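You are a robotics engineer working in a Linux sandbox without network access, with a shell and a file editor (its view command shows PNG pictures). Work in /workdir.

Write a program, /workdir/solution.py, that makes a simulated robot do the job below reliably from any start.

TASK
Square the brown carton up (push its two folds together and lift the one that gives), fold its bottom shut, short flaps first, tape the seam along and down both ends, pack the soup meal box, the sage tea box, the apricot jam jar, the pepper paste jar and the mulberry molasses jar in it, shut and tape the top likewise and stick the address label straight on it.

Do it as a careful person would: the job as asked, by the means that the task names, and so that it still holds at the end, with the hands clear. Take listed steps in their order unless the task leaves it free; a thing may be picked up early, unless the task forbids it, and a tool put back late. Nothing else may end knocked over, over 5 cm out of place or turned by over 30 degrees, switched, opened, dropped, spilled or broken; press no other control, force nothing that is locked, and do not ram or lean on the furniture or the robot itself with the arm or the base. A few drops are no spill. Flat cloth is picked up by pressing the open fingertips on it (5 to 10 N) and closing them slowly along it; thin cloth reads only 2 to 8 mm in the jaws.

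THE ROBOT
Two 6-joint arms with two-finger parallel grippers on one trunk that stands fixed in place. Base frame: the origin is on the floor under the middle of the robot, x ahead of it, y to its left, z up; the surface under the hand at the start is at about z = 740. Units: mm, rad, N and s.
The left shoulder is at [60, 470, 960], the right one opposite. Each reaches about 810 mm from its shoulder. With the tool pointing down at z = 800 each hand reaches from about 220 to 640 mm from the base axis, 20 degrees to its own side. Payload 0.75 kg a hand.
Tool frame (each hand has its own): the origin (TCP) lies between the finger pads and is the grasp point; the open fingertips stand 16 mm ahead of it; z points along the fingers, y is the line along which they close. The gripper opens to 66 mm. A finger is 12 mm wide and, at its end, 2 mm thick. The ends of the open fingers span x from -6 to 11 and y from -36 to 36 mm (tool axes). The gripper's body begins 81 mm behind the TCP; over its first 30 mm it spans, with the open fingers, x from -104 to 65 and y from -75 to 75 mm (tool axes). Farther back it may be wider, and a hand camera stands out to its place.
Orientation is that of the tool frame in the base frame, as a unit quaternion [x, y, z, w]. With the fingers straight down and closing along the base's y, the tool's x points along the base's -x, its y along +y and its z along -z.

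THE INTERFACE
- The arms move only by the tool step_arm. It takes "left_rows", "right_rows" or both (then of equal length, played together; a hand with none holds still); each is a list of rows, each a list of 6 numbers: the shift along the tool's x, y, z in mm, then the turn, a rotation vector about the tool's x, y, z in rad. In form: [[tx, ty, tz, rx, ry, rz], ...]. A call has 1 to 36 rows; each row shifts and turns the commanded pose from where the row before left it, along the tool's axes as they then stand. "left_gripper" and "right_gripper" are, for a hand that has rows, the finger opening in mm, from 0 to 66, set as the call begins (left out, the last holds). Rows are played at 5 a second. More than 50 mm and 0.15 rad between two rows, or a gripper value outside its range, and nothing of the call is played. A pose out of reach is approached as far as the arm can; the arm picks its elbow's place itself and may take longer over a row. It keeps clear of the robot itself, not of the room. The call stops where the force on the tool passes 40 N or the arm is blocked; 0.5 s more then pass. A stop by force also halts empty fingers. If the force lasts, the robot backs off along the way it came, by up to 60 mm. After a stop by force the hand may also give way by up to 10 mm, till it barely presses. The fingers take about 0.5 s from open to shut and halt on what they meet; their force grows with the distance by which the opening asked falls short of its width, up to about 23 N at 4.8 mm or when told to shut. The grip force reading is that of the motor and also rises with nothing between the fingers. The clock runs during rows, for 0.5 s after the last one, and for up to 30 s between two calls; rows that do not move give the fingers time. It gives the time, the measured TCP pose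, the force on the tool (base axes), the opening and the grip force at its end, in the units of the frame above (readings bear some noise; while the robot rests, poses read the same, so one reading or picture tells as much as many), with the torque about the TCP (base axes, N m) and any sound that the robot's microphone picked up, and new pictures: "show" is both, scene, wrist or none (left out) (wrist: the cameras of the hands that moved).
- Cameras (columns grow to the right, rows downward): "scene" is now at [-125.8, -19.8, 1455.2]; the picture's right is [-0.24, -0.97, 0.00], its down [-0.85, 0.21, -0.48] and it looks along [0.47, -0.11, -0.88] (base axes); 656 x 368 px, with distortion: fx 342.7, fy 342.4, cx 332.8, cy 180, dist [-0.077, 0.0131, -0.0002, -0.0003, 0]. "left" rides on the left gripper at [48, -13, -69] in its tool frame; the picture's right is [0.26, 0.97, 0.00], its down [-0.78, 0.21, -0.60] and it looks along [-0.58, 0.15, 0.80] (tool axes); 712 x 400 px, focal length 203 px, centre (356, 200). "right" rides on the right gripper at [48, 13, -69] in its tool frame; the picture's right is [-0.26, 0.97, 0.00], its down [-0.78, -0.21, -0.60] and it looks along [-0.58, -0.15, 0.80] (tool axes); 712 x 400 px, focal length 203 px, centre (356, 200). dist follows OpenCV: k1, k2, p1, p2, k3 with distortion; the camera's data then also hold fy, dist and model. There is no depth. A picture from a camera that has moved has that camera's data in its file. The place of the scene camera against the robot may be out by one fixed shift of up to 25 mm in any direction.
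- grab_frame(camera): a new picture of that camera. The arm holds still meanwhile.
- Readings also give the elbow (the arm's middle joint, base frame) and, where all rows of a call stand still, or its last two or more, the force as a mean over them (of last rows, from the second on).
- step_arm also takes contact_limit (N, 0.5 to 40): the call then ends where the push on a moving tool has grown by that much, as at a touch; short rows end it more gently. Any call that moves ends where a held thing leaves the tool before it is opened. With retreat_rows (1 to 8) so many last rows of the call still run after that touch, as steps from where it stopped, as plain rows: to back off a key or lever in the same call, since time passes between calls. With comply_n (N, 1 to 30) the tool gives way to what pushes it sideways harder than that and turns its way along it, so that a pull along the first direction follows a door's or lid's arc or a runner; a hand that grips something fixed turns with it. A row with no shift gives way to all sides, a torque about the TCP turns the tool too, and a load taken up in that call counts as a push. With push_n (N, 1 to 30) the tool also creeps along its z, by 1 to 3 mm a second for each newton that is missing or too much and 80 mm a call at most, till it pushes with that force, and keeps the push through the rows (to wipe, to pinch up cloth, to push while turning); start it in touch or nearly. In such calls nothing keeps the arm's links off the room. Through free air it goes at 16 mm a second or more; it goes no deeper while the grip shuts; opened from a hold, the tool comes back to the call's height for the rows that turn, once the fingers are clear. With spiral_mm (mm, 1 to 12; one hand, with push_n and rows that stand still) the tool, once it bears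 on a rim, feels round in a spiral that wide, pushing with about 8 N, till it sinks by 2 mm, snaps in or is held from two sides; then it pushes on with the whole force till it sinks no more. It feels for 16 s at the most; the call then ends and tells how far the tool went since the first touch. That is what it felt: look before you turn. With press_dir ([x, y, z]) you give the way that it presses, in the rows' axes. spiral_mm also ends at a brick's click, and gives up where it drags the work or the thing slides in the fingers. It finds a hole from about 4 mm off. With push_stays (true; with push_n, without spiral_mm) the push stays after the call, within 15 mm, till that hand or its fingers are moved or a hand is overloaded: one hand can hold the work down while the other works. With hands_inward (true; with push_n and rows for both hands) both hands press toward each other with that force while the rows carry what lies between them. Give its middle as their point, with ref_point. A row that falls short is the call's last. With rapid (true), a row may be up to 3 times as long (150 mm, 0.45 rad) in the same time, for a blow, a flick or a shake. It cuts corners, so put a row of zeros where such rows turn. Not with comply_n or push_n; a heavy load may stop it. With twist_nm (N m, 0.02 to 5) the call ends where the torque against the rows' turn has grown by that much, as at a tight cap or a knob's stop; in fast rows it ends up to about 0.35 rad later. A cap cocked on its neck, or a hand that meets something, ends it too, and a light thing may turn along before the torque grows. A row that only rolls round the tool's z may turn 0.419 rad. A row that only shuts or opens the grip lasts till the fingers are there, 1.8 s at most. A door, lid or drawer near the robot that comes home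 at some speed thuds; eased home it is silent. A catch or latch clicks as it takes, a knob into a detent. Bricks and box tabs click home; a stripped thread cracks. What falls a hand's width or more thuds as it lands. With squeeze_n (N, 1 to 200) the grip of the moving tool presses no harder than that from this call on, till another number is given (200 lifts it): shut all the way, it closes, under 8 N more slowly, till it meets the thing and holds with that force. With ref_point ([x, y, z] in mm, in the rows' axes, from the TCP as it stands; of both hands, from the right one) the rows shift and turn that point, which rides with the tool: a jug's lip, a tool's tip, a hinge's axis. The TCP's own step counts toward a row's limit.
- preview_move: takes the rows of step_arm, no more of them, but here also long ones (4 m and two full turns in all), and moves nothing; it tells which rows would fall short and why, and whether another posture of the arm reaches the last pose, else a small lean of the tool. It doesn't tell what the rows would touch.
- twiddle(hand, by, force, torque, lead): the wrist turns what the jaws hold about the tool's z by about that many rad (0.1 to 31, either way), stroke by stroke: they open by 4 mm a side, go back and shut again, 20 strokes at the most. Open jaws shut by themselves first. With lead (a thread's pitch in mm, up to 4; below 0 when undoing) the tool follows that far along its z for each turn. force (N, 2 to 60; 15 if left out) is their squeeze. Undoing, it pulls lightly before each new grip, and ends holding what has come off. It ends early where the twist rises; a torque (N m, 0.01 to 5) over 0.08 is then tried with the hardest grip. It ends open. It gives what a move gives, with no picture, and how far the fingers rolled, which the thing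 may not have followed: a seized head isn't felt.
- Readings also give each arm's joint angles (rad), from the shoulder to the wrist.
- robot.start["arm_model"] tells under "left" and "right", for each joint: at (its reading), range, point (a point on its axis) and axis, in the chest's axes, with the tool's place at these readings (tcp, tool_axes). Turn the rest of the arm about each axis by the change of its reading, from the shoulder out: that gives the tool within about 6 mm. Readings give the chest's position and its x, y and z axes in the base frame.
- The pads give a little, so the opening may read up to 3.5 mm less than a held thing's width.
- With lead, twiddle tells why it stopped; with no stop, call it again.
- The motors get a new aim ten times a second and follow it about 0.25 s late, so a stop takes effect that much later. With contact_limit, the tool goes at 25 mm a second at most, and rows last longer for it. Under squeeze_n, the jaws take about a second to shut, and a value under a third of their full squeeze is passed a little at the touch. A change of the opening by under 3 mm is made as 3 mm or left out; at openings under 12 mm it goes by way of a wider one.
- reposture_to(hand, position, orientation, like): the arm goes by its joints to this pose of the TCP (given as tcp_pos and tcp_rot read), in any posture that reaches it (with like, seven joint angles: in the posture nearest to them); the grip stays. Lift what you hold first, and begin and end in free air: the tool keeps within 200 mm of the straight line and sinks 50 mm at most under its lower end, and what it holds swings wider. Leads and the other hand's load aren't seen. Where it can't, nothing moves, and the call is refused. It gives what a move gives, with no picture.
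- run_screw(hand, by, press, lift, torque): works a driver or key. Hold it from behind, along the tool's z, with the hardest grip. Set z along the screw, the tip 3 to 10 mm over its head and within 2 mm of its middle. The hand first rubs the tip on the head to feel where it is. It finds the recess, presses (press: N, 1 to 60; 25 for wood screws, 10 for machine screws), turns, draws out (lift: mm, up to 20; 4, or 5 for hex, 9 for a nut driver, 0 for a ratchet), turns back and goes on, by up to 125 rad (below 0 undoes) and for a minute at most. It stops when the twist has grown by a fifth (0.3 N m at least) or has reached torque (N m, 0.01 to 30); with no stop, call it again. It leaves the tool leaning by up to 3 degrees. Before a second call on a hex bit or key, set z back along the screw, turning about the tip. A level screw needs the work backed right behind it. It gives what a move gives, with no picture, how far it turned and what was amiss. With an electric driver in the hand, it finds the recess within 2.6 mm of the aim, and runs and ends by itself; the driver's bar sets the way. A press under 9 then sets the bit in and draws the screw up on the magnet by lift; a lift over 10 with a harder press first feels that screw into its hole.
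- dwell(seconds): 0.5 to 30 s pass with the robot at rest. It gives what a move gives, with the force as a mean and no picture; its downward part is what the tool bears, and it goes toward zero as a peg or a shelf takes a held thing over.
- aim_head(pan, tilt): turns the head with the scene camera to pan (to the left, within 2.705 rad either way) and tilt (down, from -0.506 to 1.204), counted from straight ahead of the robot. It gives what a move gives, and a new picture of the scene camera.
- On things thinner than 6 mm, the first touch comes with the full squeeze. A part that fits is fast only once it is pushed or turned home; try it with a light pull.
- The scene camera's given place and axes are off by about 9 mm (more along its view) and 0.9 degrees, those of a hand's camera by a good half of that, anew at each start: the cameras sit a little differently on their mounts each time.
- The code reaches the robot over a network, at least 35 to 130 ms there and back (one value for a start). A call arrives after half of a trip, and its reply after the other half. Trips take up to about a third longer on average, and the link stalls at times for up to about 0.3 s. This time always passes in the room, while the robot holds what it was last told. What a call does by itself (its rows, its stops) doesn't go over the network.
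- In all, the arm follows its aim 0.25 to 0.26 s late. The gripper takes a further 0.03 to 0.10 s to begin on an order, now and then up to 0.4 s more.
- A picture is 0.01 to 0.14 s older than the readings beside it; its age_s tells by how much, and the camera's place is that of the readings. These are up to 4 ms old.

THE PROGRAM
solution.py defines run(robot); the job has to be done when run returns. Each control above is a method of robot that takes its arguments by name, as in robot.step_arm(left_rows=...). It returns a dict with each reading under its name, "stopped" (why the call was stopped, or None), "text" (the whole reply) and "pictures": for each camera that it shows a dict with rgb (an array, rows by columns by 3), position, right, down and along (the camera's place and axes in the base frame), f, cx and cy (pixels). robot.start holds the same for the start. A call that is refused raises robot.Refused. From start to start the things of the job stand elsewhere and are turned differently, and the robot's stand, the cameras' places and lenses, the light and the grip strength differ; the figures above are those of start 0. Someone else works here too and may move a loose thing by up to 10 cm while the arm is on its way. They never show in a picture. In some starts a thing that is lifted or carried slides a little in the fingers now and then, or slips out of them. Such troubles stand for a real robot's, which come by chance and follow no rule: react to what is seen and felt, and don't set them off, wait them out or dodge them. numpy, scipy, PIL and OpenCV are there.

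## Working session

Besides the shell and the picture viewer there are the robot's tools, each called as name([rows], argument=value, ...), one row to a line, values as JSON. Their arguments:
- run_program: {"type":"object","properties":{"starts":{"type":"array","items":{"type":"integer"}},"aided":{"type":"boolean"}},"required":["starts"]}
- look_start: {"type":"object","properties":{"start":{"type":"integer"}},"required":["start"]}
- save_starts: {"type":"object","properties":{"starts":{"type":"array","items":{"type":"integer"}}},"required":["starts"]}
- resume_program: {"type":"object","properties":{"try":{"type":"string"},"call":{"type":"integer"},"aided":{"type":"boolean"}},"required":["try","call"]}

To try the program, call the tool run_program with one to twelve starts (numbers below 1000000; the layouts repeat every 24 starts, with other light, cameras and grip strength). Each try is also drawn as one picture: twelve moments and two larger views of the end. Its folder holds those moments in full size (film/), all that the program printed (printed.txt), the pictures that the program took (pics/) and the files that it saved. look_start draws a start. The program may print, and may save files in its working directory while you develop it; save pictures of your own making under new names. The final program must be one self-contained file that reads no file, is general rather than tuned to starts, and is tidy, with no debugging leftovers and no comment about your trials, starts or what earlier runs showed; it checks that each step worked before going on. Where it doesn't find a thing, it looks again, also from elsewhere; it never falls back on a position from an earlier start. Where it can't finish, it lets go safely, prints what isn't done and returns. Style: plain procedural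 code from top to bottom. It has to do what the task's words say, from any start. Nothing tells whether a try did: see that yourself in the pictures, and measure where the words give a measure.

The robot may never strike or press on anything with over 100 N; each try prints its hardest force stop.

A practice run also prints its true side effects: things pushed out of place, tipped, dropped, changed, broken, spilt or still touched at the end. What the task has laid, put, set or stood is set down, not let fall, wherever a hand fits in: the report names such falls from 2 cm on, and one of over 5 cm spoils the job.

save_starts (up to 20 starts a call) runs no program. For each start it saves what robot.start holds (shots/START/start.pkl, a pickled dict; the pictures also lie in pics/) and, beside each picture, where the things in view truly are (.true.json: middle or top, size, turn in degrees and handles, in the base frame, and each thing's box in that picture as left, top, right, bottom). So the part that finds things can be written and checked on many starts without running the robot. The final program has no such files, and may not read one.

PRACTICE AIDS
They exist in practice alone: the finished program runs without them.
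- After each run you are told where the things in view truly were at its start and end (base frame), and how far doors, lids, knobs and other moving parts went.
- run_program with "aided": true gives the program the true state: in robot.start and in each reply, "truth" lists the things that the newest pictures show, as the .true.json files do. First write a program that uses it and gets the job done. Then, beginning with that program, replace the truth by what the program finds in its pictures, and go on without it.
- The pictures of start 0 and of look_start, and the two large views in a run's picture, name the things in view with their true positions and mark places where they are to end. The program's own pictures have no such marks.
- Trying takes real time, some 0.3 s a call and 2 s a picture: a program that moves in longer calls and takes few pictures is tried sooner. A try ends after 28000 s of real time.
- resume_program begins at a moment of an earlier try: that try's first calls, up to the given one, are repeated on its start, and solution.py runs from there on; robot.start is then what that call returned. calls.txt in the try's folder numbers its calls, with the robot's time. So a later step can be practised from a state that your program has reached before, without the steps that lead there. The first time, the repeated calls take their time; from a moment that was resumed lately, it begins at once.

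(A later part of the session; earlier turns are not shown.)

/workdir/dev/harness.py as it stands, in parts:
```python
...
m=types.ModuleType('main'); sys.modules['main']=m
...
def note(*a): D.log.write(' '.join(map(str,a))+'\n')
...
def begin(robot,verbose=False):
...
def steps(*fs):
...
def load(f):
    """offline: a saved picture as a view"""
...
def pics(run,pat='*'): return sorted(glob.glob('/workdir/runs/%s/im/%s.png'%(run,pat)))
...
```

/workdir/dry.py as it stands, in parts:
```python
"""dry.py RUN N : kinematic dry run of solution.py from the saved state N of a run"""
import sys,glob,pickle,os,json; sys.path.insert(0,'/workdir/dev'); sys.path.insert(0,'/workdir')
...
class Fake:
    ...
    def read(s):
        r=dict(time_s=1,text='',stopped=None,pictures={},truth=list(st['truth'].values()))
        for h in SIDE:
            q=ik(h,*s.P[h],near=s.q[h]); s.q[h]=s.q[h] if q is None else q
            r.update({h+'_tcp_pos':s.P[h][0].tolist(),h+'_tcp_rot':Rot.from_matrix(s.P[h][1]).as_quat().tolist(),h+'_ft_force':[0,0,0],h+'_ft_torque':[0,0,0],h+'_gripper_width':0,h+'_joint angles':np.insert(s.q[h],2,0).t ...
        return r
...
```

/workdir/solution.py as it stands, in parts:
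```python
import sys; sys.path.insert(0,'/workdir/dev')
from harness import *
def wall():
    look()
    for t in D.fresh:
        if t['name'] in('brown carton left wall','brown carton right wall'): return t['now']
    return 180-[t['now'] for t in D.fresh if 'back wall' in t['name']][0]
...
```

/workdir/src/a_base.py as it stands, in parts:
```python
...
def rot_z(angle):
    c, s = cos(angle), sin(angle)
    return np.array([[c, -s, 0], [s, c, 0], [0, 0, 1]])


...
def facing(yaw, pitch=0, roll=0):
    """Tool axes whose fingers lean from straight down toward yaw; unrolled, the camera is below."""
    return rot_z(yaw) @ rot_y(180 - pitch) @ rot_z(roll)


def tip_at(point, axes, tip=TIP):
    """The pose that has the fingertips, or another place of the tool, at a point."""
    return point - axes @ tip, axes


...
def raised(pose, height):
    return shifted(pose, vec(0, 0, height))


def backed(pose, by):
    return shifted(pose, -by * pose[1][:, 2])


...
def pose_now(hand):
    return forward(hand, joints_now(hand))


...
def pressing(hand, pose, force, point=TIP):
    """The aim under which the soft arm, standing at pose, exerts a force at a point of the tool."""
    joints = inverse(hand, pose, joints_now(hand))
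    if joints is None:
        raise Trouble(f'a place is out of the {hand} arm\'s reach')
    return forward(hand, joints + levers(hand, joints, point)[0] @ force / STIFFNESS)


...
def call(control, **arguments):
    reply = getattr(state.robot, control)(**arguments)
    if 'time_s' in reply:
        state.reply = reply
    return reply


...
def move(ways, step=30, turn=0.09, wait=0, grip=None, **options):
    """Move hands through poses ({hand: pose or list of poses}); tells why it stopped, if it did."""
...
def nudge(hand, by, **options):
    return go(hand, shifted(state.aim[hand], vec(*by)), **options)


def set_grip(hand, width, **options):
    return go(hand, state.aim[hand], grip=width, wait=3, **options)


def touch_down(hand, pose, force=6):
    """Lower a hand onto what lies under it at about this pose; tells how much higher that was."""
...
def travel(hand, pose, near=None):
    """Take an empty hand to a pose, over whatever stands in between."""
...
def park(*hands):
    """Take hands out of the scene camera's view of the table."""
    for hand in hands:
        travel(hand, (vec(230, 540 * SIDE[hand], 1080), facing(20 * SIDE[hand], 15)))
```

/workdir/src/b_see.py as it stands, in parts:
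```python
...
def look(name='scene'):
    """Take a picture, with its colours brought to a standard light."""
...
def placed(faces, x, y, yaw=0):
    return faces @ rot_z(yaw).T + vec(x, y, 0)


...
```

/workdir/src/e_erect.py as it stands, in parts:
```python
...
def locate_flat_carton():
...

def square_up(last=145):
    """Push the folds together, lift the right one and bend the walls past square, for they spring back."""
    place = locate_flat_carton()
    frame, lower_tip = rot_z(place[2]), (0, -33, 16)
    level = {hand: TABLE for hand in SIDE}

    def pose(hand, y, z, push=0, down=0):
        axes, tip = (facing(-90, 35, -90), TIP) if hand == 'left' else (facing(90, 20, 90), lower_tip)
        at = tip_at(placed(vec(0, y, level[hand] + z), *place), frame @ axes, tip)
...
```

resume_program(try="079_start0", call=175, aided=true)

```text
start 0: the program ran to its end; ended at 514 s after 196 calls; force stops 1, the hardest at 40 N; side effects: none; picture: runs/082_start0/film.png
truly, at the start (base frame, mm): brown carton middle [395.0, -225.0, 742.0], turned -90.0 degrees; soup meal box middle [424.0, 32.0, 754.0], turned -46.0 degrees; brown carton inside top [350.0, -225.0, 818.0], turned -90.0 degrees; sage tea box middle [385.0, 181.0, 753.0], turned 118.0 degrees; apricot jam jar middle [268.0, 204.0, 770.0], turned 156.0 degrees; pepper paste jar middle [531.0, 94.0, 770.0], turned 77.0 degrees; mulberry molasses jar middle [290.0, 120.0, 770.0], turned -90.0 degrees; address label middle [520.0, -15.0, 815.0], turned -90.0 degrees; brown carton left bottom flap middle [310.0, -190.0, 748.0], turned to 0.0 degrees (shut 90.0, open 0.0); brown carton left wall middle [395.0, -190.0, 748.0], turned to 2.0 degrees (shut 90.0, open 0.0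); brown carton front bottom flap middle [306.0, -225.0, 742.0], turned to 0.0 degrees (shut 90.0, open 0.0); brown carton left top flap middle [480.0, -190.0, 748.0], turned to 0.0 degrees (shut 90.0, open 0.0); brown carton front top flap middle [484.0, -225.0, 742.0], turned to 0.0 degrees (shut 90.0, open 0.0); label feeder middle [546.0, -15.0, 777.0], turned -90.0 degrees; brown carton back bottom flap middle [306.0, -375.0, 751.0], turned to 0.0 degrees (shut 90.0, open 0.0); brown carton back wall middle [395.0, -375.0, 751.0], turned to 178.0 degrees (shut 90.0, open 0.0)
truly, at the end (base frame, mm): soup meal box middle [440.0, 211.0, 754.0], turned 60.0 degrees; brown carton inside top [309.0, -171.0, 818.0], turned -91.0 degrees; sage tea box middle [537.0, 342.0, 753.0], turned 90.0 degrees; apricot jam jar middle [396.0, 345.0, 770.0], turned 126.0 degrees; pepper paste jar middle [335.0, 252.0, 770.0], turned 122.0 degrees; mulberry molasses jar middle [277.0, 343.0, 770.0], turned -30.0 degrees; address label middle [520.0, -15.0, 815.0], turned -90.0 degrees; brown carton left wall middle [354.0, -136.0, 748.0], turned to 2.0 degrees (shut 90.0, open 0.0); brown carton left bottom flap middle [269.0, -135.0, 748.0], turned to 0.3 degrees (shut 90.0, open 0.0); brown carton front bottom flap middle [264.0, -170.0, 742.0], turned to 0.0 degrees (shut 90.0, open 0.0); brown carton left top flap middle [439.0, -138.0, 748.0], turned to -0.1 degrees (shut 90.0, open 0.0); red tape gun middle [414.0, -606.0, 769.0], turned 10.0 degrees; brown carton right wall middle [351.0, -357.0, 744.0], turned to 2.0 degrees (shut 90.0, open 0.0); brown carton right bottom flap middle [266.0, -355.0, 744.0], turned to 0.0 degrees (shut 90.0, open 0.0); brown carton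 front top flap middle [442.0, -173.0, 742.0], turned to 0.3 degrees (shut 90.0, open 0.0); brown carton back wall middle [351.0, -321.0, 751.0], turned to 178.0 degrees (shut 90.0, open 0.0)
truly, parts that move: brown carton left bottom flap turns from 90 (shut) to 0 (open) degrees: 0 at the start, 0 to 0.4 on the way, 0.3 at the end; brown carton left wall turns from 90 (shut) to 0 (open) degrees: 2 at the start, 2 to 11.3 on the way, 2 at the end; brown carton front bottom flap turns from 90 (shut) to 0 (open) degrees: 0 at the start, 0 to 0.2 on the way, 0 at the end; brown carton left top flap turns from 90 (shut) to 0 (open) degrees: 0 at the start, -0.1 to 0 on the way, -0.1 at the end; brown carton front top flap turns from 90 (shut) to 0 (open) degrees: 0 at the start, 0 to 0.6 on the way, 0.3 at the end; brown carton back bottom flap turns from 90 (shut) to 0 (open) degrees: 0 at the start, 0 to 0.1 on the way, 0.1 at the end; brown carton back wall turns from 90 (shut) to 0 (open) degrees: 178 at the start, 168.7 to 178 on the way, 178 at the end; brown carton back top flap turns from 90 (shut) to 0 (open) degrees: 0 at the start, 0 to 0.1 on the way, 0.1 at the end
#199 step_arm l[320 -91 759] F[-2  2  0] w0 r[ 316 -479  780] F[-1  0  0] w66 STOP stopped in row 4 (left hand): the force on the tool passed its limit a
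(35, -90, 0) (20, 0, 66) lv 0.7 1.7 10/11:2.0 16/17:2.0 22/24:2.0 28/30:2.0 33/0:2.0
(35, -90, 0) (50, 0, 66) lv 0.5 3.1 10/1:2.0 16/2:2.0 22/1:2.0 28/1:2.0 33/1:2.0
(35, -90, 0) (36, 0, 66) lv 1.4 2.6 10/9:3.6 16/15:11.3
(17, 0, 66) (36, 0, 66) lv 1.1 2.3 10/1:2.0 16/1:2.0 22/1:2.0 28/0:2.0 33/2:2.0
(17, 0, 66) (46, 0, 66) lv 8.6 3.3 10/2:2.0 16/1:2.0 22/1:2.0 28/1:2.0 33/1:2.0
(17, 0, 66) (20, 0, 66) lv 7.2 1.5 10/0:2.0 16/1:2.0 22/0:2.0 28/0:2.0 33/0:2.0
(28, 0, 66) (46, 0, 66) lv 9.2 2.7 10/2:2.0 16/0:2.0 22/1:2.0 28/0:2.0 33/1:2.0
```

```bash
cd /workdir; ./lg 082 | grep -v "touch_down" | sed -n 1,60p | cut -c1-150
```

```text
#176 look bW178
#188 step_arm l[327 -83 755] F[-4 14 10] w0 r[317 -482 759] F[3 -2 -3] w66 lag [5 1 10] [0 0 1]
#189 step_arm l[318 -90 756] F[-2 13 0] w0 r[316 -479 759] F[0 -10 2] w66 lag [10 10 0] [3 -9 1]
#190 step_arm l[318 -91 757] F[-2 12 0] w0 r[316 -479 780] F[1 -10 -4] w66 lag [10 9 1] [1 -10 -1]
#191 step_arm l[318 -91 757] F[-1 13 0] w0 r[316 -479 780] F[1 -11 -4] w66 lag [10 9 1] [1 -10 -1]
#192 look bW178 lW2
#193 step_arm l[319 -91 758] F[0 18 -2] w0 r[316 -479 781] F[1 -17 0] w66 lag [20 18 -5] [3 -17 0]
#194 look bW178 lW2
#195 step_arm l[320 -91 758] F[-2 26 0] w0 r[316 -479 781] F[2 -25 2] w66 lag [30 28 -12] [5 -24 0]
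#196 look bW178 lW2
#197 step_arm l[320 -91 758] F[-1 32 0] w0 r[316 -479 780] F[0 -30 3] w66 lag [40 37 -19] [8 -31 -1]
#198 look bW178 lW2
#199 step_arm l[320 -91 759] F[-2 2 0] w0 r[316 -479 780] F[-1 0 0] w66 STOP 4 (left hand): the force on the tool passed its limit a lag [0 0 0] [0 0 
#200 look bW177 lW2
(35, -90, 0) (20, 0, 66) lv 0.7 1.7 10/11:2.0 16/17:2.0 22/24:2.0 28/30:2.0 33/0:2.0
#201 step_arm l[325 -93 759] F[-5 18 2] w0 r[322 -481 782] F[-3 -8 -1] w66 lag [13 4 6] [6 -10 2]
#202 step_arm l[326 -93 758] F[1 1 0] w0 r[322 -482 763] F[-3 -3 2] w66 lag [10 0 8] [6 -6 2]
#203 step_arm l[326 -90 757] F[2 -3 2] w0 r[324 -485 763] F[0 3 0] w66 lag [4 -6 13] [5 -3 2]
#204 step_arm l[328 -76 841] F[-1 0 -4] w0 r[320 -507 831] F[0 0 -4] w66 lag [3 -5 18] [2 -1 3]
#205 look bW178 lW2
#217 step_arm l[328 -84 754] F[-6 15 12] w0 r[319 -488 759] F[2 -3 -3] w66 lag [5 0 9] [1 -1 2]
#218 step_arm l[324 -90 757] F[-1 14 0] w0 r[317 -485 759] F[2 -14 0] w66 lag [16 10 1] [4 -10 2]
#219 step_arm l[309 -103 762] F[-2 3 -1] w0 r[314 -473 785] F[3 -1 -5] w66 lag [1 -3 6] [0 1 4]
#220 step_arm l[309 -103 763] F[-2 2 -1] w0 r[314 -472 785] F[2 -2 -5] w66 lag [1 -3 7] [-1 1 4]
#221 look bW178 lW2
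#222 step_arm l[302 -111 766] F[1 -2 -3] w0 r[313 -466 786] F[1 -2 0] w66 lag [3 -1 4] [1 0 5]
#223 look bW178 lW2
#224 step_arm l[292 -119 770] F[-1 1 -3] w0 r[310 -458 785] F[1 -2 1] w66 lag [2 0 0] [0 1 3]
#225 look bW178 lW2
#226 step_arm l[282 -128 778] F[2 0 -3] w0 r[308 -452 785] F[1 -1 2] w66 lag [1 -1 1] [1 0 3]
#227 look bW178 lW2
#228 step_arm l[272 -137 785] F[0 1 -3] w0 r[304 -445 785] F[1 -1 0] w66 lag [0 -2 2] [-1 1 2]
#229 look bW178 lW2
(35, -90, 0) (50, 0, 66) lv 0.5 3.1 10/1:2.0 16/2:2.0 22/1:2.0 28/1:2.0 33/1:2.0
#230 step_arm l[311 -96 754] F[1 -2 3] w0 r[314 -476 784] F[-1 1 0] w66 lag [0 1 0] [-1 0 4]
#231 step_arm l[311 -96 753] F[1 -5 4] w0 r[318 -480 766] F[-2 1 11] w66 lag [-4 -3 4] [2 1 5]
#232 step_arm l[312 -95 753] F[-1 -7 5] w0 r[321 -487 765] F[-2 2 6] w66 lag [-10 -11 9] [2 0 5]
#233 step_arm l[327 -69 824] F[1 -1 -4] w0 r[317 -511 830] F[4 -1 -4] w66 lag [2 2 0] [-1 0 2]
#234 look bW178 lW2
#246 step_arm l[329 -83 755] F[-5 12 9] w0 r[322 -488 760] F[3 -3 -4] w66 lag [6 2 10] [5 -2 2]
#247 step_arm l[319 -91 757] F[-4 15 0] w0 r[320 -482 760] F[2 -9 1] w66 lag [11 10 1] [7 -9 2]
#248 step_arm l[320 -92 758] F[-4 12 0] w0 r[320 -482 783] F[4 -8 -5] w66 lag [11 9 2] [5 -10 2]
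#249 step_arm l[319 -92 759] F[-4 12 -1] w0 r[320 -482 783] F[4 -10 -4] w66 lag [11 9 2] [5 -10 2]
#250 look bW176 lW3
#251 step_arm l[320 -93 759] F[0 13 -2] w0 r[320 -481 784] F[3 -16 -1] w66 lag [20 17 -4] [8 -17 2]
#252 look bW168 lW11
(35, -90, 0) (36, 0, 66) lv 1.4 2.6 10/9:3.6 16/15:11.3
#253 step_arm l[320 -91 756] F[1 -1 3] w0 r[320 -481 784] F[0 -2 -2] w66 lag [8 7 2] [4 -7 3]
#254 step_arm l[319 -91 756] F[1 -1 7] w0 r[320 -480 766] F[-4 0 12] w65 lag [3 2 5] [3 -1 4]
#255 step_arm l[318 -90 754] F[-2 -3 6] w0 r[321 -487 762] F[-2 2 0] w66 lag [-5 -5 9] [3 -2 1]
#256 step_arm l[329 -67 827] F[1 0 -3] w0 r[320 -512 830] F[-1 1 -4] w66 lag [4 4 2] [2 -3 1]
#257 look bW178 lW2
#269 step_arm l[330 -81 758] F[-6 14 6] w66 r[321 -486 759] F[1 -2 -2] w66 lag [7 2 9] [3 -1 1]
#270 step_arm l[309 -101 769] F[3 -3 -3] w66 r[315 -474 760] F[0 -2 2] w66 lag [2 0 9] [2 -1 2]
#271 step_arm l[309 -102 770] F[1 -2 -3] w66 r[316 -472 783] F[3 -2 -5] w66 lag [2 -1 10] [2 -1 2]
#272 step_arm l[309 -102 770] F[1 -2 -4] w66 r[316 -472 783] F[3 -1 -4] w66 lag [2 -1 10] [2 -1 2]
#273 look bW178 lW2
#274 step_arm l[298 -109 773] F[1 1 -3] w66 r[315 -464 784] F[1 -1 0] w66 lag [2 2 6] [3 0 2]
#275 look bW178 lW2
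#276 step_arm l[288 -121 782] F[0 0 -3] w66 r[312 -457 783] F[0 -1 2] w66 lag [2 0 8] [2 -1 1]
```

```bash
cd /workdir; python3 - <<'E'
s=open('src/e_erect.py').read()
i=s.index('def square_up')
s=s[:i]+'''def at_fold(hand, place, level, angle, pitch, hooked=False, off=0, force=0, down=0):
    """A hand's aim at its fold of the lying carton whose short walls stand at this angle.

    The left hand is a stop on the table. The right hand pushes with both fingertips or, hooked, with
    one finger while the other bears on the top. The carton is let slide to the right as it rises.
    """
    if hand == 'left':
        axes, tip, y, z = facing(-90, 35, -90), TIP, 113 + off, 0
    else:
        axes, tip = (facing(90, 20, 90), (0, -33, 16)) if hooked else (facing(90, pitch), (6, 0, 16))
        below = np.interp(angle, (10, 60), (8, 23 if hooked else 20))
        y = -111 - 150 * cos(angle) - 2 * sin(angle) + below * cos(max(angle, 70)) / sin(max(angle, 70)) - off
        y, z = y - (0 if hooked else 12), 3 + 150 * sin(angle) - below + 5 * min(1, angle / 20 - 0.1)
    frame, slide = rot_z(place[2]), np.interp(angle, (10, 40), (0, 55))
    pose = tip_at(placed(vec(0, y - slide, level[hand] + z), *place), frame @ axes, tip)
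    return pressing(hand, pose, frame @ vec(0, -SIDE[hand] * force, -down), tip)


def push_folds(place, level, angles, pitch=None):
    """Take the lying carton through these angles between both hands."""
    forces = np.interp(angles, (2, 10, 12, 15, 30, 60, 95), (10, 10, 20, 20, 12, 6, 4))
    downs = np.interp(angles, (2, 5, 60, 90), (3, 0, 0, 0 if pitch else 18))
    move({'left': [at_fold('left', place, level, angle, pitch, force=force, down=4 + 0.4 * force)
                   for angle, force in zip(angles, forces)],
          'right': [at_fold('right', place, level, angle, pitch, not pitch, 0, force, down)
                    for angle, force, down in zip(angles, forces, downs)]}, step=6)


def square_up(last=160):
    """Push the folds together, lift the right one and bend the walls past square, for they spring back."""
    pitch = 36
    for _ in range(5):
        place, level = locate_flat_carton(), dict.fromkeys(SIDE, TABLE)
        for hand in SIDE:
            pose = at_fold(hand, place, level, 2, pitch, off=16)
            travel(hand, raised(pose, 70))
            set_grip(hand, 0 if hand == 'left' else 66)
            level[hand] += touch_down(hand, pose)
        move({hand: at_fold(hand, place, level, 2, pitch, down=3) for hand in SIDE}, step=5)
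        push_folds(place, level, (2, 5, 10, 12, 15, 20, 30, 40), pitch)
        tips = {hand: backed(pose_now(hand), -16)[0] for hand in SIDE}
        span = np.linalg.norm(tips['left'] - tips['right'])
        print('span', span); look()
        break
    push_folds(place, level, (50, 60, 70, 80, 90), pitch); look()
    push_folds(place, level, (80, 70, 60, 50), pitch); look()
    go('right', at_fold('right', place, level, 45, pitch, off=40), step=10); look()
    go('right', [raised(at_fold('right', place, level, 55, pitch, True, off), height) for off, height in ((110, 30), (45, 0))], step=20); look()
    push_folds(place, level, (55, 60, 70, 80, 88, 95)); look()
    go('left', [raised(at_fold('left', place, level, 95, pitch, off=off), height) for off, height in ((22, 6), (90, 110))], step=15)
    park('left'); look()
    go('right', [at_fold('right', place, level, angle, pitch, True, 0, 2, np.interp(angle, (100, 130), (18, 8)))
                 for angle in range(100, last + 1, 10)], step=7); look()
    call('dwell', seconds=3)
    go('right', [raised(at_fold('right', place, level, angle, pitch, True), 12) for angle in range(last - 10, 89, -10)], step=10)
    nudge('right', (0, -50, 50))
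    park('right')
    look()
'''
open('src/e_erect.py','w').write(s)
open('solution.py','w').write('''import sys; sys.path.insert(0,'/workdir/dev')
from harness import *
def run(robot):
    begin(robot); steps(square_up)
''')
E
```

```text
(no output)
```

resume_program(try="079_start0", call=175, aided=true)

```text
start 0: the program ran to its end; ended at 342 s after 37 calls; force stops 0; side effects: none; picture: runs/083_start0/film.png
truly, at the start (base frame, mm): brown carton middle [395.0, -225.0, 742.0], turned -90.0 degrees; soup meal box middle [424.0, 32.0, 754.0], turned -46.0 degrees; brown carton inside top [350.0, -225.0, 818.0], turned -90.0 degrees; sage tea box middle [385.0, 181.0, 753.0], turned 118.0 degrees; apricot jam jar middle [268.0, 204.0, 770.0], turned 156.0 degrees; pepper paste jar middle [531.0, 94.0, 770.0], turned 77.0 degrees; mulberry molasses jar middle [290.0, 120.0, 770.0], turned -90.0 degrees; address label middle [520.0, -15.0, 815.0], turned -90.0 degrees; brown carton left bottom flap middle [310.0, -190.0, 748.0], turned to 0.0 degrees (shut 90.0, open 0.0); brown carton left wall middle [395.0, -190.0, 748.0], turned to 2.0 degrees (shut 90.0, open 0.0); brown carton front bottom flap middle [306.0, -225.0, 742.0], turned to 0.0 degrees (shut 90.0, open 0.0); brown carton left top flap middle [480.0, -190.0, 748.0], turned to 0.0 degrees (shut 90.0, open 0.0); brown carton front top flap middle [484.0, -225.0, 742.0], turned to 0.0 degrees (shut 90.0, open 0.0); label feeder middle [546.0, -15.0, 777.0], turned -90.0 degrees; brown carton back bottom flap middle [306.0, -375.0, 751.0], turned to 0.0 degrees (shut 90.0, open 0.0); brown carton back wall middle [395.0, -375.0, 751.0], turned to 178.0 degrees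 (shut 90.0, open 0.0)
truly, at the end (base frame, mm): brown carton middle [321.0, -273.0, 742.0], turned -89.0 degrees; soup meal box middle [440.0, 211.0, 754.0], turned 60.0 degrees; brown carton inside top [277.0, -274.0, 818.0], turned -89.0 degrees; sage tea box middle [537.0, 342.0, 753.0], turned 90.0 degrees; apricot jam jar middle [396.0, 345.0, 770.0], turned 126.0 degrees; pepper paste jar middle [335.0, 252.0, 770.0], turned 122.0 degrees; mulberry molasses jar middle [277.0, 343.0, 770.0], turned -30.0 degrees; address label middle [520.0, -15.0, 815.0], turned -90.0 degrees; brown carton back bottom flap middle [235.0, -422.0, 775.0], turned to 0.0 degrees (shut 90.0, open 0.0); brown carton back wall middle [324.0, -420.0, 775.0], turned to 168.9 degrees (shut 90.0, open 0.0); brown carton back top flap middle [413.0, -418.0, 775.0], turned to 0.0 degrees (shut 90.0, open 0.0); red tape gun middle [414.0, -606.0, 769.0], turned 10.0 degrees; brown carton front bottom flap middle [232.0, -275.0, 742.0], turned to 0.2 degrees (shut 90.0, open 0.0); brown carton left bottom flap middle [235.0, -238.0, 760.0], turned to 0.0 degrees (shut 90.0, open 0.0)
truly, parts that move: brown carton left bottom flap turns from 90 (shut) to 0 (open) degrees: 0 at the start, 0 to 0 on the way, 0 at the end; brown carton left wall turns from 90 (shut) to 0 (open) degrees: 2 at the start, 2 to 85 on the way, 11.1 at the end; brown carton front bottom flap turns from 90 (shut) to 0 (open) degrees: 0 at the start, 0 to 0.2 on the way, 0.2 at the end; brown carton left top flap turns from 90 (shut) to 0 (open) degrees: 0 at the start, 0 to 0 on the way, 0 at the end; brown carton front top flap turns from 90 (shut) to 0 (open) degrees: 0 at the start, 0 to 0.1 on the way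, 0.1 at the end; brown carton back bottom flap turns from 90 (shut) to 0 (open) degrees: 0 at the start, 0 to 0 on the way, 0 at the end; brown carton back wall turns from 90 (shut) to 0 (open) degrees: 178 at the start, 95 to 178 on the way, 168.9 at the end; brown carton back top flap turns from 90 (shut) to 0 (open) degrees: 0 at the start, 0 to 0 on the way, 0 at the end
span 354.4136762577471
square_up 212
```

```bash
cd /workdir; ./lg 083
```

```text
#176 look bW178
#179 touch_down l[324 -74 775] F[-2 2 2] w0 lag [-3 -1 0]
#183 touch_down l[329 -72 766] F[-4 6 3] w0 lag [2 1 1]
#184 touch_down l[330 -74 754] F[-1 0 1] w0 STOP 8 touch [0 0 0]
#187 touch_down r[322 -502 777] F[-2 0 2] w66 lag [-1 0 -2]
#188 touch_down r[322 -502 767] F[-3 2 2] w66 lag [0 0 -1]
#189 touch_down r[323 -502 759] F[-1 -1 2] w66 STOP 6 touch [0 0 0]
#190 square_up l[326 -85 754] F[-5 10 6] w0 r[320 -489 759] F[2 -5 0] w66 lag [2 0 8] [-1 -3 1]
#191 push_folds l[329 -138 754] F[-7 25 12] w0 r[321 -498 850] F[0 -5 -2] w66 lag [24 11 11] [0 -7 2] => C[326, -260, 742] y-91 t0 bW140 lW39
#193 push_folds l[330 -139 754] F[-1 10 4] w0 r[325 -400 906] F[0 -16 15] w66 lag [14 5 11] [3 -10 8] => C[327, -263, 743] y-91 t0 bW95 lW85
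#195 push_folds l[328 -140 754] F[-5 21 10] w0 r[325 -480 871] F[-2 -4 7] w66 lag [19 7 10] [3 -6 6] => C[327, -263, 742] y-91 t0 bW129 lW50
#197 square_up r[321 -533 857] F[-4 4 1] w66 lag [-1 2 0] => C[325, -266, 742] y-91 t0 bW149 lW30
#199 square_up r[319 -474 879] F[1 -1 2] w66 lag [-4 2 1] => C[325, -268, 742] y-91 t0 bW149 lW30
#201 push_folds l[312 -149 754] F[2 -8 0] w0 r[312 -339 893] F[-5 -2 0] w66 lag [-4 -6 11] [-1 2 1] => C[321, -273, 742] y-89 t0 bW151 lW28
#203 square_up l[327 -55 870] F[5 -7 -2] w0 lag [0 -1 6]
#206 square_up r[316 -272 802] F[0 1 3] w66 lag [-4 3 2] => C[321, -273, 742] y-89 t0 bW168 lW11
#208 square_up
#209 square_up r[322 -350 919] F[6 2 0] w66 lag [-2 4 3]
#210 nudge r[323 -401 969] F[0 1 -3] w66 lag [-1 2 3]
== square_up: call 212
```

```bash
cd /workdir; python3 - <<'E'
s=open('src/e_erect.py').read()
s=s.replace("""        below = np.interp(angle, (10, 60), (8, 23 if hooked else 20))
""","""        below = np.interp(angle, (20, 25, 70, 85), (23, 14, 14, 23)) if hooked else np.interp(angle, (10, 60), (8, 14))
""")
s=s.replace("np.interp(angle, (10, 40), (0, 55))","55 if hooked else np.interp(angle, (10, 40), (0, 55))")
s=s.replace("""    move({'left': [at_fold('left', place, level, angle, pitch, force=force, down=4 + 0.4 * force)""","""    move({'left': [at_fold('left', place, level, angle, pitch, not pitch, 0, force, 2 + 0.4 * force)""")
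i=s.index("        print('span'"); j=s.index("    go('left', [raised(at_fold('left', place, level, 95")
s=s[:i]+"""        break
    push_folds(place, level, (50, 60, 70, 80, 70, 60, 50, 40), pitch)
    go('right', at_fold('right', place, level, 35, pitch, off=40), step=10); look()
    go('right', [raised(at_fold('right', place, level, 20, pitch, True, off), height) for off, height in ((60, 70), (15, 70), (15, 0))], step=15); look()
    push_folds(place, level, (20, 25, 30, 40, 50, 60, 70, 80, 88, 95)); look()
"""+s[j:]
s=s.replace("(10, 10, 20, 20, 12, 6, 4))","(10, 10, 20, 20, 12, 6, 4)) if pitch else np.full(len(angles), 5)")
open('src/e_erect.py','w').write(s)
E
```

```text
(no output)
```

resume_program(try="079_start0", call=175, aided=true)

```text
start 0: the program ran to its end; ended at 342 s after 31 calls; force stops 1, the hardest at 48 N; side effects: none; picture: runs/084_start0/film.png
truly, at the start (base frame, mm): brown carton middle [395.0, -225.0, 742.0], turned -90.0 degrees; soup meal box middle [424.0, 32.0, 754.0], turned -46.0 degrees; brown carton inside top [350.0, -225.0, 818.0], turned -90.0 degrees; sage tea box middle [385.0, 181.0, 753.0], turned 118.0 degrees; apricot jam jar middle [268.0, 204.0, 770.0], turned 156.0 degrees; pepper paste jar middle [531.0, 94.0, 770.0], turned 77.0 degrees; mulberry molasses jar middle [290.0, 120.0, 770.0], turned -90.0 degrees; address label middle [520.0, -15.0, 815.0], turned -90.0 degrees; brown carton left bottom flap middle [310.0, -190.0, 748.0], turned to 0.0 degrees (shut 90.0, open 0.0); brown carton left wall middle [395.0, -190.0, 748.0], turned to 2.0 degrees (shut 90.0, open 0.0); brown carton front bottom flap middle [306.0, -225.0, 742.0], turned to 0.0 degrees (shut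 90.0, open 0.0); brown carton left top flap middle [480.0, -190.0, 748.0], turned to 0.0 degrees (shut 90.0, open 0.0); brown carton front top flap middle [484.0, -225.0, 742.0], turned to 0.0 degrees (shut 90.0, open 0.0); label feeder middle [546.0, -15.0, 777.0], turned -90.0 degrees; brown carton back bottom flap middle [306.0, -375.0, 751.0], turned to 0.0 degrees (shut 90.0, open 0.0); brown carton back wall middle [395.0, -375.0, 751.0], turned to 178.0 degrees (shut 90.0, open 0.0)
truly, at the end (base frame, mm): soup meal box middle [440.0, 211.0, 754.0], turned 60.0 degrees; brown carton inside top [276.0, -189.0, 818.0], turned -93.0 degrees; sage tea box middle [537.0, 342.0, 753.0], turned 90.0 degrees; apricot jam jar middle [396.0, 345.0, 770.0], turned 126.0 degrees; pepper paste jar middle [335.0, 252.0, 770.0], turned 122.0 degrees; mulberry molasses jar middle [277.0, 343.0, 770.0], turned -30.0 degrees; address label middle [520.0, -15.0, 815.0], turned -90.0 degrees; brown carton back bottom flap middle [224.0, -334.0, 772.0], turned to 0.0 degrees (shut 90.0, open 0.0); brown carton right wall middle [311.0, -376.0, 755.0], turned to 10.3 degrees (shut 90.0, open 0.0); brown carton back wall middle [313.0, -339.0, 772.0], turned to 169.7 degrees (shut 90.0, open 0.0); red tape gun middle [414.0, -606.0, 769.0], turned 10.0 degrees; brown carton right top flap middle [396.0, -380.0, 755.0], turned to 0.5 degrees (shut 90.0, open 0.0); brown carton back top flap middle [402.0, -343.0, 772.0], turned to 0.0 degrees (shut 90.0, open 0.0)
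truly, parts that move: brown carton left bottom flap turns from 90 (shut) to 0 (open) degrees: 0 at the start, 0 to 0 on the way, 0 at the end; brown carton left wall turns from 90 (shut) to 0 (open) degrees: 2 at the start, 2 to 76 on the way, 10.3 at the end; brown carton front bottom flap turns from 90 (shut) to 0 (open) degrees: 0 at the start, 0 to 0.7 on the way, 0.7 at the end; brown carton left top flap turns from 90 (shut) to 0 (open) degrees: 0 at the start, 0 to 0.1 on the way, 0.1 at the end; brown carton front top flap turns from 90 (shut) to 0 (open) degrees: 0 at the start, 0 to 1 on the way, 0.7 at the end; brown carton back bottom flap turns from 90 (shut) to 0 (open) degrees: 0 at the start, 0 to 0 on the way, 0 at the end; brown carton back wall turns from 90 (shut) to 0 (open) degrees: 178 at the start, 104 to 178 on the way, 169.7 at the end; brown carton back top flap turns from 90 (shut) to 0 (open) degrees: 0 at the start, 0 to 0 on the way, 0 at the end
#195 square_up.push_folds l[ 322 -145  754] F[-3  4  3] w0 r[ 330 -390  916] F[ 1 -1  2] w66 STOP stopped in row 36 (right hand): the force on the tool passed its limit
square_up 206
```

```bash
cd /workdir; ./lg 084 | grep -v touch_down
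```

```text
#176 look bW178
#188 square_up l[328 -85 754] F[-5 13 9] w0 r[322 -485 759] F[2 -2 -4] w66 lag [3 0 8] [0 1 1]
#189 push_folds l[323 -144 754] F[-6 22 10] w0 r[323 -500 854] F[-1 -4 -2] w66 lag [18 8 5] [2 -8 2]
#190 push_folds l[323 -145 753] F[-4 21 8] w0 r[322 -499 856] F[-3 -4 7] w66 lag [17 7 4] [2 -7 4]
#191 square_up r[321 -544 844] F[-4 3 1] w66 lag [-1 1 2] => C[316, -278, 742] y-89 t0 bW155 lW24
#193 square_up r[325 -507 808] F[1 -8 4] w66 lag [2 -7 3] => C[317, -278, 742] y-88 t0 bW164 lW15
#195 push_folds l[322 -145 754] F[-3 4 3] w0 r[330 -390 916] F[1 -1 2] w66 STOP 36 (right hand): the force on the tool passed its limit lag [0 0 0] [0 0 0] => C[331, -269, 743] y-91 t1 bW104
#197 square_up l[328 -59 880] F[5 -8 -2] w0 lag [1 -5 16]
#200 square_up r[322 -274 803] F[1 2 4] w66 lag [3 1 2]
#201 look bW169 lW10
#202 square_up
#203 square_up r[325 -350 919] F[5 2 -1] w66 lag [1 3 4]
#204 nudge r[325 -404 967] F[0 0 -4] w66 lag [1 0 2]
#206 look bW169
== square_up: call 206
```

```bash
cd /workdir; python3 - <<'E'
s=open('src/e_erect.py').read()
i=s.index('def at_fold')
s=s[:i]+'''def stop_pose(place, level, off=0, force=0):
    """The left hand's aim as a stop on the table at the lying carton's left fold."""
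    frame = rot_z(place[2])
    pose = tip_at(placed(vec(0, 113 + off, level), *place), frame @ facing(-90, 35, -90))
    return pressing('left', pose, frame @ vec(0, -force, -2 - 0.4 * force))


def fork_pose(place, level, angle, pitch, off=0, force=0):
    """The right hand's aim with both fingertips on the right fold when the short walls stand at this angle."""
    frame, heel = rot_z(place[2]), (6, 0, 16)
    pose = tip_at(placed(vec(0, -121 - 150 * cos(angle) - off, level - 5 + 150 * sin(angle)), *place),
                  frame @ facing(90, pitch), heel)
    return pressing('right', pose, frame @ vec(0, force, -3 if angle < 3 else 0), heel)


def hook_pose(place, level, angle, off=0, force=0, down=0):
    """The right hand's aim with one finger under the right fold and the other over the top wall."""
    frame, lower_tip, pitch = rot_z(place[2]), (0, -33, 16), np.interp(angle, (30, 85), (40, 20))
    slope = max(angle, 90 - pitch)
    point = vec(0, -113 - 150 * cos(angle) + 22 * cos(slope) / sin(slope) - off, level - 15 + 150 * sin(angle))
    pose = tip_at(placed(point, *place), frame @ facing(90, pitch, 90), lower_tip)
    return pressing('right', pose, frame @ vec(0, force, -down), lower_tip)


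def pop_open(pitch):
    """Push the flat carton's folds together and lift the right one; tells how far apart they then are."""
    place, level = locate_flat_carton(), {}
    for hand, pose in (('left', stop_pose(place, TABLE, 16)), ('right', fork_pose(place, TABLE, 2, pitch, 16))):
        travel(hand, raised(pose, 70))
        set_grip(hand, 0 if hand == 'left' else 66)
        level[hand] = TABLE + touch_down(hand, pose)

    def push(*stages):
        places = [place - slide * rot_z(place[2])[:, 1] for _, _, slide in stages]
        move({'left': [stop_pose(at, level['left'], 0, force) for at, (_, force, _) in zip(places, stages)],
              'right': [fork_pose(at, level['right'], angle, pitch, 0, force) for at, (angle, force, _) in zip(places, stages)]},
             step=6)
        return places[-1]

    push((2, 0, 0), (2, 10, 0), (10, 10, 0), (12, 20, 0), (15, 20, 0), (25, 13, 20), (40, 9, 50))
    span = np.linalg.norm(backed(pose_now('left'), -16)[0] - backed(pose_now('right'), -16)[0])
    print('span', span); look()
    place = push(*((angle, 6, 50) for angle in (50, 60, 70, 80, 70, 60, 50, 40)))
    go('right', fork_pose(place, TABLE, 28, pitch, 60), step=10); look()
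    return place, level


def square_up(last=160):
    """Open the flat carton and bend its walls past square, for they spring back."""
    place, level = pop_open(36)
    go('right', hook_pose(place, level['right'], 25, 100), step=15)
    angles = 25, 30, 40, 50, 60, 70, 80, 88, 95
    move({'left': [stop_pose(place, level['left'], 0, 4)] * len(angles),
          'right': [hook_pose(place, level['right'], angle, 0, 4, np.interp(angle, (70, 90), (0, 18))) for angle in angles]}, step=8)
    look()
    go('left', [raised(stop_pose(place, level['left'], off), height) for off, height in ((22, 6), (90, 110))], step=15)
    park('left'); look()
    go('right', [hook_pose(place, level['right'], angle, 0, 2, np.interp(angle, (100, 130), (18, 8)))
                 for angle in range(100, last + 1, 10)], step=7); look()
    call('dwell', seconds=3)
    go('right', [raised(hook_pose(place, level['right'], angle), 12) for angle in range(last - 10, 89, -10)], step=10)
    nudge('right', (0, -50, 50))
    park('right')
    look()
'''
open('src/e_erect.py','w').write(s)
E
```

```text
(no output)
```

resume_program(try="079_start0", call=175, aided=true)

```text
start 0: the program ran to its end; ended at 342 s after 31 calls; force stops 1, the hardest at 54 N; side effects: none; picture: runs/085_start0/film.png
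truly, at the start (base frame, mm): brown carton middle [395.0, -225.0, 742.0], turned -90.0 degrees; soup meal box middle [424.0, 32.0, 754.0], turned -46.0 degrees; brown carton inside top [350.0, -225.0, 818.0], turned -90.0 degrees; sage tea box middle [385.0, 181.0, 753.0], turned 118.0 degrees; apricot jam jar middle [268.0, 204.0, 770.0], turned 156.0 degrees; pepper paste jar middle [531.0, 94.0, 770.0], turned 77.0 degrees; mulberry molasses jar middle [290.0, 120.0, 770.0], turned -90.0 degrees; address label middle [520.0, -15.0, 815.0], turned -90.0 degrees; brown carton left bottom flap middle [310.0, -190.0, 748.0], turned to 0.0 degrees (shut 90.0, open 0.0); brown carton left wall middle [395.0, -190.0, 748.0], turned to 2.0 degrees (shut 90.0, open 0.0); brown carton front bottom flap middle [306.0, -225.0, 742.0], turned to 0.0 degrees (shut 90.0, open 0.0); brown carton left top flap middle [480.0, -190.0, 748.0], turned to 0.0 degrees (shut 90.0, open 0.0); brown carton front top flap middle [484.0, -225.0, 742.0], turned to 0.0 degrees (shut 90.0, open 0.0); label feeder middle [546.0, -15.0, 777.0], turned -90.0 degrees; brown carton back bottom flap middle [306.0, -375.0, 751.0], turned to 0.0 degrees (shut 90.0, open 0.0); brown carton back wall middle [395.0, -375.0, 751.0], turned to 178.0 degrees (shut 90.0, open 0.0)
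truly, at the end (base frame, mm): brown carton middle [344.0, -40.0, 742.0], turned -94.0 degrees; soup meal box middle [440.0, 211.0, 754.0], turned 60.0 degrees; brown carton inside top [299.0, -37.0, 818.0], turned -94.0 degrees; sage tea box middle [537.0, 342.0, 753.0], turned 90.0 degrees; apricot jam jar middle [396.0, 345.0, 770.0], turned 126.0 degrees; pepper paste jar middle [335.0, 252.0, 770.0], turned 122.0 degrees; mulberry molasses jar middle [277.0, 343.0, 770.0], turned -30.0 degrees; address label middle [520.0, -15.0, 815.0], turned -90.0 degrees; red tape gun middle [414.0, -606.0, 769.0], turned 10.0 degrees
truly, parts that move: brown carton left bottom flap turns from 90 (shut) to 0 (open) degrees: 0 at the start, 0 to 0 on the way, 0 at the end; brown carton left wall turns from 90 (shut) to 0 (open) degrees: 2 at the start, 2 to 51.1 on the way, 24.9 at the end; brown carton front bottom flap turns from 90 (shut) to 0 (open) degrees: 0 at the start, 0 to 0 on the way, 0 at the end; brown carton left top flap turns from 90 (shut) to 0 (open) degrees: 0 at the start, 0 to 0 on the way, 0 at the end; brown carton front top flap turns from 90 (shut) to 0 (open) degrees: 0 at the start, 0 to 1.2 on the way, 1 at the end; brown carton back bottom flap turns from 90 (shut) to 0 (open) degrees: 0 at the start, 0 to 0 on the way, 0 at the end; brown carton back wall turns from 90 (shut) to 0 (open) degrees: 178 at the start, 128.9 to 178 on the way, 155.1 at the end; brown carton back top flap turns from 90 (shut) to 0 (open) degrees: 0 at the start, 0 to 0 on the way, 0 at the end
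span 353.54368250456764
#195 square_up l[ 319 -136  754] F[-2  6  2] w0 r[ 333 -391  918] F[1 0 2] w66 STOP stopped in row 35 (right hand): the force on the tool passed its limit
square_up 206
```

```bash
cd /workdir; ./lg 085 | grep -v touch_down
```

```text
#176 look bW178
#188 push l[321 -137 754] F[-5 20 7] w0 r[322 -495 852] F[0 -3 -4] w66 lag [13 9 0] [1 -6 1] => C[327, -259, 742] y-90 t0 bW139 lW40
#190 push l[319 -138 754] F[3 -3 -1] w0 r[323 -485 865] F[-4 0 2] w66
#191 push l[319 -138 754] F[2 -3 -1] w0 r[322 -495 853] F[-2 1 2] w66 lag [5 5 1] [1 -2 2]
#192 pop_open r[321 -579 825] F[-4 3 2] w66 lag [0 0 3] => C[325, -261, 742] y-91 t0 bW154 lW25
#194 square_up r[323 -577 828] F[2 -1 1] w66 lag [2 -1 2]
#195 square_up l[319 -136 754] F[-2 6 2] w0 r[333 -391 918] F[1 0 2] w66 STOP 35 (right hand): the force on the tool passed its limit lag [0 0 0] [0 0 0] => C[330, -257, 767] y-89 t13 bW128 
#197 square_up l[326 -50 879] F[5 -8 -3] w0 lag [1 -3 15]
#200 square_up r[322 -267 803] F[0 1 3] w66 lag [2 1 2] => C[343, -46, 742] y-94 t0 bW160 lW19
#202 square_up
#203 square_up r[324 -346 920] F[4 2 -1] w66 lag [1 2 3]
#204 nudge r[324 -399 967] F[0 0 -4] w66 lag [0 0 0]
== square_up: call 206
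```

```bash
cd /workdir; python3 - <<'E'
import cv2,numpy as np,glob
fs=[glob.glob('runs/085*/im/193s.png')[0],glob.glob('runs/085*/im/196s.png')[0],glob.glob('runs/084*/im/194s.png')[0],glob.glob('runs/084*/im/196s.png')[0]]
ims=[cv2.imread(f)[70:290,230:560] for f in fs]
ims=[cv2.resize(i,None,fx=1.5,fy=1.5,interpolation=cv2.INTER_CUBIC) for i in ims]
cv2.imwrite('tmp/m.png',np.vstack([np.hstack(ims[:2]),np.hstack(ims[2:])]))
E
grep -A3 "^#195" runs/085*/log.txt | cut -c1-300; python3 - <<'E'
import sys; sys.path.insert(0,'/workdir/dev')
from harness import *
v=load(pics('085*','196s')[0]); print(state.reply['text'][:900])
E
```

```text
#195 square_up l[ 319 -136  754] F[-2  6  2] w0 r[ 333 -391  918] F[1 0 2] w66 STOP stopped in row 35 (right hand): the force on the tool passed its limit
      lag [0 0 0] [0 0 0]
#196 square_up.look C[330, -257, 767] y-89 t13 bW128 lW51
#197 square_up l[326 -50 879] F[ 5 -8 -3] w0
time_s: 317.3
left_tcp_pos: [323.0, -134.3, 757.0]
left_tcp_rot: [-0.017, 0.953, -0.301, -0.025]
left_ft_force: [-2.2, 5.7, 1.5]
left_ft_torque: [-0.02, 0.01, 0.08]
left_gripper_width: 0.0
left_finger_force: 17.8
left_joint angles: [1.066, 1.063, 0.0, 0.97, 0.543, 0.646, 0.74]
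left_elbow: [201.0, 215.0, 1054.1]
right_tcp_pos: [331.6, -389.2, 918.6]
right_tcp_rot: [0.0, 0.98, 0.198, 0.018]
right_ft_force: [0.9, -0.5, 2.1]
right_ft_torque: [-0.04, -0.03, -0.02]
right_gripper_width: 65.9
right_finger_force: 0.1
right_joint angles: [0.01, -0.154, 0.0, 2.299, 0.478, 1.009, -0.25]
right_elbow: [73.0, -470.0, 1265.7]
left joints allow a turn about the tool's z of: [3.665, -2.269]
right joints allow a turn about the tool's z of: [3.316, -2.793]
chest position: [-0.1, 0.0, 960.0]
chest axes: [[1.0, 0.0001, 0.0], [-0.0001, 1.0, 0.0], [0.0, 0.0, 1.0]]
head pan, tilt: [-0.25, 0.93]
stops so far: 1, 
```

View /workdir/tmp/m.png

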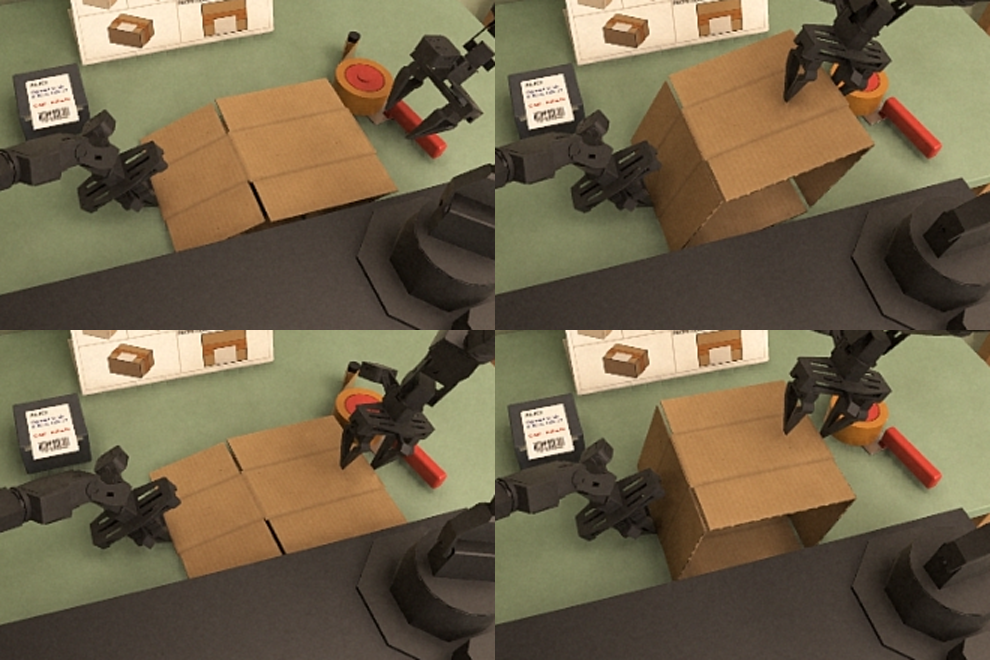

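```bash
cd /workdir; cat > solution.py <<'E'
import sys; sys.path.insert(0,'/workdir/dev')
from harness import *
def a(): state.lying=pop_open(36)
def b():
    place,level=state.lying
    go('right', hook_pose(place, level['right'], 25, 100), step=15)
    for angle in 25, 30, 40, 50, 60, 70, 76,82, 88, 95:
        r=move({'left': stop_pose(place, level['left'], 0, 4),
          'right': hook_pose(place, level['right'], angle, 0, 4, np.interp(angle, (70, 90), (0, 18)))}, step=8)
        note(angle,state.reply['right_ft_torque'],(hook_pose(place, level['right'], angle)[0]).round()); look()
        if r: print(r); break
def run(robot):
    begin(robot); steps(a,b)
E
```

```text
(no output)
```

resume_program(try="079_start0", call=175, aided=true)

```text
start 0: the program ran to its end; ended at 322 s after 35 calls; force stops 1, the hardest at 49 N; side effects: pc carton right is still touched; pc carton back is still touched; pc carton left is still touched; picture: runs/086_start0/film.png
truly, at the start (base frame, mm): brown carton middle [395.0, -225.0, 742.0], turned -90.0 degrees; soup meal box middle [424.0, 32.0, 754.0], turned -46.0 degrees; brown carton inside top [350.0, -225.0, 818.0], turned -90.0 degrees; sage tea box middle [385.0, 181.0, 753.0], turned 118.0 degrees; apricot jam jar middle [268.0, 204.0, 770.0], turned 156.0 degrees; pepper paste jar middle [531.0, 94.0, 770.0], turned 77.0 degrees; mulberry molasses jar middle [290.0, 120.0, 770.0], turned -90.0 degrees; address label middle [520.0, -15.0, 815.0], turned -90.0 degrees; brown carton left bottom flap middle [310.0, -190.0, 748.0], turned to 0.0 degrees (shut 90.0, open 0.0); brown carton left wall middle [395.0, -190.0, 748.0], turned to 2.0 degrees (shut 90.0, open 0.0);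 brown carton front bottom flap middle [306.0, -225.0, 742.0], turned to 0.0 degrees (shut 90.0, open 0.0); brown carton left top flap middle [480.0, -190.0, 748.0], turned to 0.0 degrees (shut 90.0, open 0.0); brown carton front top flap middle [484.0, -225.0, 742.0], turned to 0.0 degrees (shut 90.0, open 0.0); label feeder middle [546.0, -15.0, 777.0], turned -90.0 degrees; brown carton back bottom flap middle [306.0, -375.0, 751.0], turned to 0.0 degrees (shut 90.0, open 0.0); brown carton back wall middle [395.0, -375.0, 751.0], turned to 178.0 degrees (shut 90.0, open 0.0)
truly, at the end (base frame, mm): brown carton middle [330.0, -257.0, 769.0], turned -88.0 degrees; soup meal box middle [440.0, 211.0, 754.0], turned 60.0 degrees; sage tea box middle [537.0, 342.0, 753.0], turned 90.0 degrees; apricot jam jar middle [396.0, 345.0, 770.0], turned 126.0 degrees; pepper paste jar middle [335.0, 252.0, 770.0], turned 122.0 degrees; mulberry molasses jar middle [277.0, 343.0, 770.0], turned -30.0 degrees; address label middle [520.0, -15.0, 815.0], turned -90.0 degrees; brown carton right wall middle [336.0, -398.0, 864.0], turned to 49.4 degrees (shut 90.0, open 0.0); brown carton back wall middle [334.0, -323.0, 907.0], turned to 130.6 degrees (shut 90.0, open 0.0); brown carton left wall middle [329.0, -182.0, 812.0], turned to 49.4 degrees (shut 90.0, open 0.0); brown carton right bottom flap middle [251.0, -401.0, 865.0], turned to -0.0 degrees (shut 90.0, open 0.0); brown carton left bottom flap middle [244.0, -184.0, 814.0], turned to 0.0 degrees (shut 90.0, open 0.0); brown carton right top flap middle [421.0, -396.0, 862.0], turned to -0.0 degrees (shut 90.0, open 0.0); brown carton back bottom flap middle [246.0, -326.0, 909.0], turned to 0.0 degrees (shut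 90.0, open 0.0); brown carton back top flap middle [423.0, -320.0, 906.0], turned to 0.0 degrees (shut 90.0, open 0.0); brown carton left top flap middle [413.0, -179.0, 811.0], turned to 0.0 degrees (shut 90.0, open 0.0)
truly, parts that move: brown carton left bottom flap turns from 90 (shut) to 0 (open) degrees: 0 at the start, 0 to 0 on the way, 0 at the end; brown carton left wall turns from 90 (shut) to 0 (open) degrees: 2 at the start, 2 to 51 on the way, 49.4 at the end; brown carton front bottom flap turns from 90 (shut) to 0 (open) degrees: 0 at the start, 0 to 0 on the way, 0 at the end; brown carton left top flap turns from 90 (shut) to 0 (open) degrees: 0 at the start, 0 to 0 on the way, 0 at the end; brown carton front top flap turns from 90 (shut) to 0 (open) degrees: 0 at the start, 0 to 1.2 on the way, 1.2 at the end; brown carton back bottom flap turns from 90 (shut) to 0 (open) degrees: 0 at the start, 0 to 0 on the way, 0 at the end; brown carton back wall turns from 90 (shut) to 0 (open) degrees: 178 at the start, 129 to 178 on the way, 130.6 at the end; brown carton back top flap turns from 90 (shut) to 0 (open) degrees: 0 at the start, 0 to 0 on the way, 0 at the end
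span 354.12097388227124
#209 step_arm l[ 317 -137  753] F[-2  5  2] w0 r[ 333 -391  919] F[ 2 -1  2] w66 STOP stopped in row 2 (right hand): the force on the tool passed its limit 
stopped in row 2 (right hand): the force on the tool passed its limit at 49 N (the readings are from after the stop); the commanded pose is now the measured one
a 193 | b 210
```

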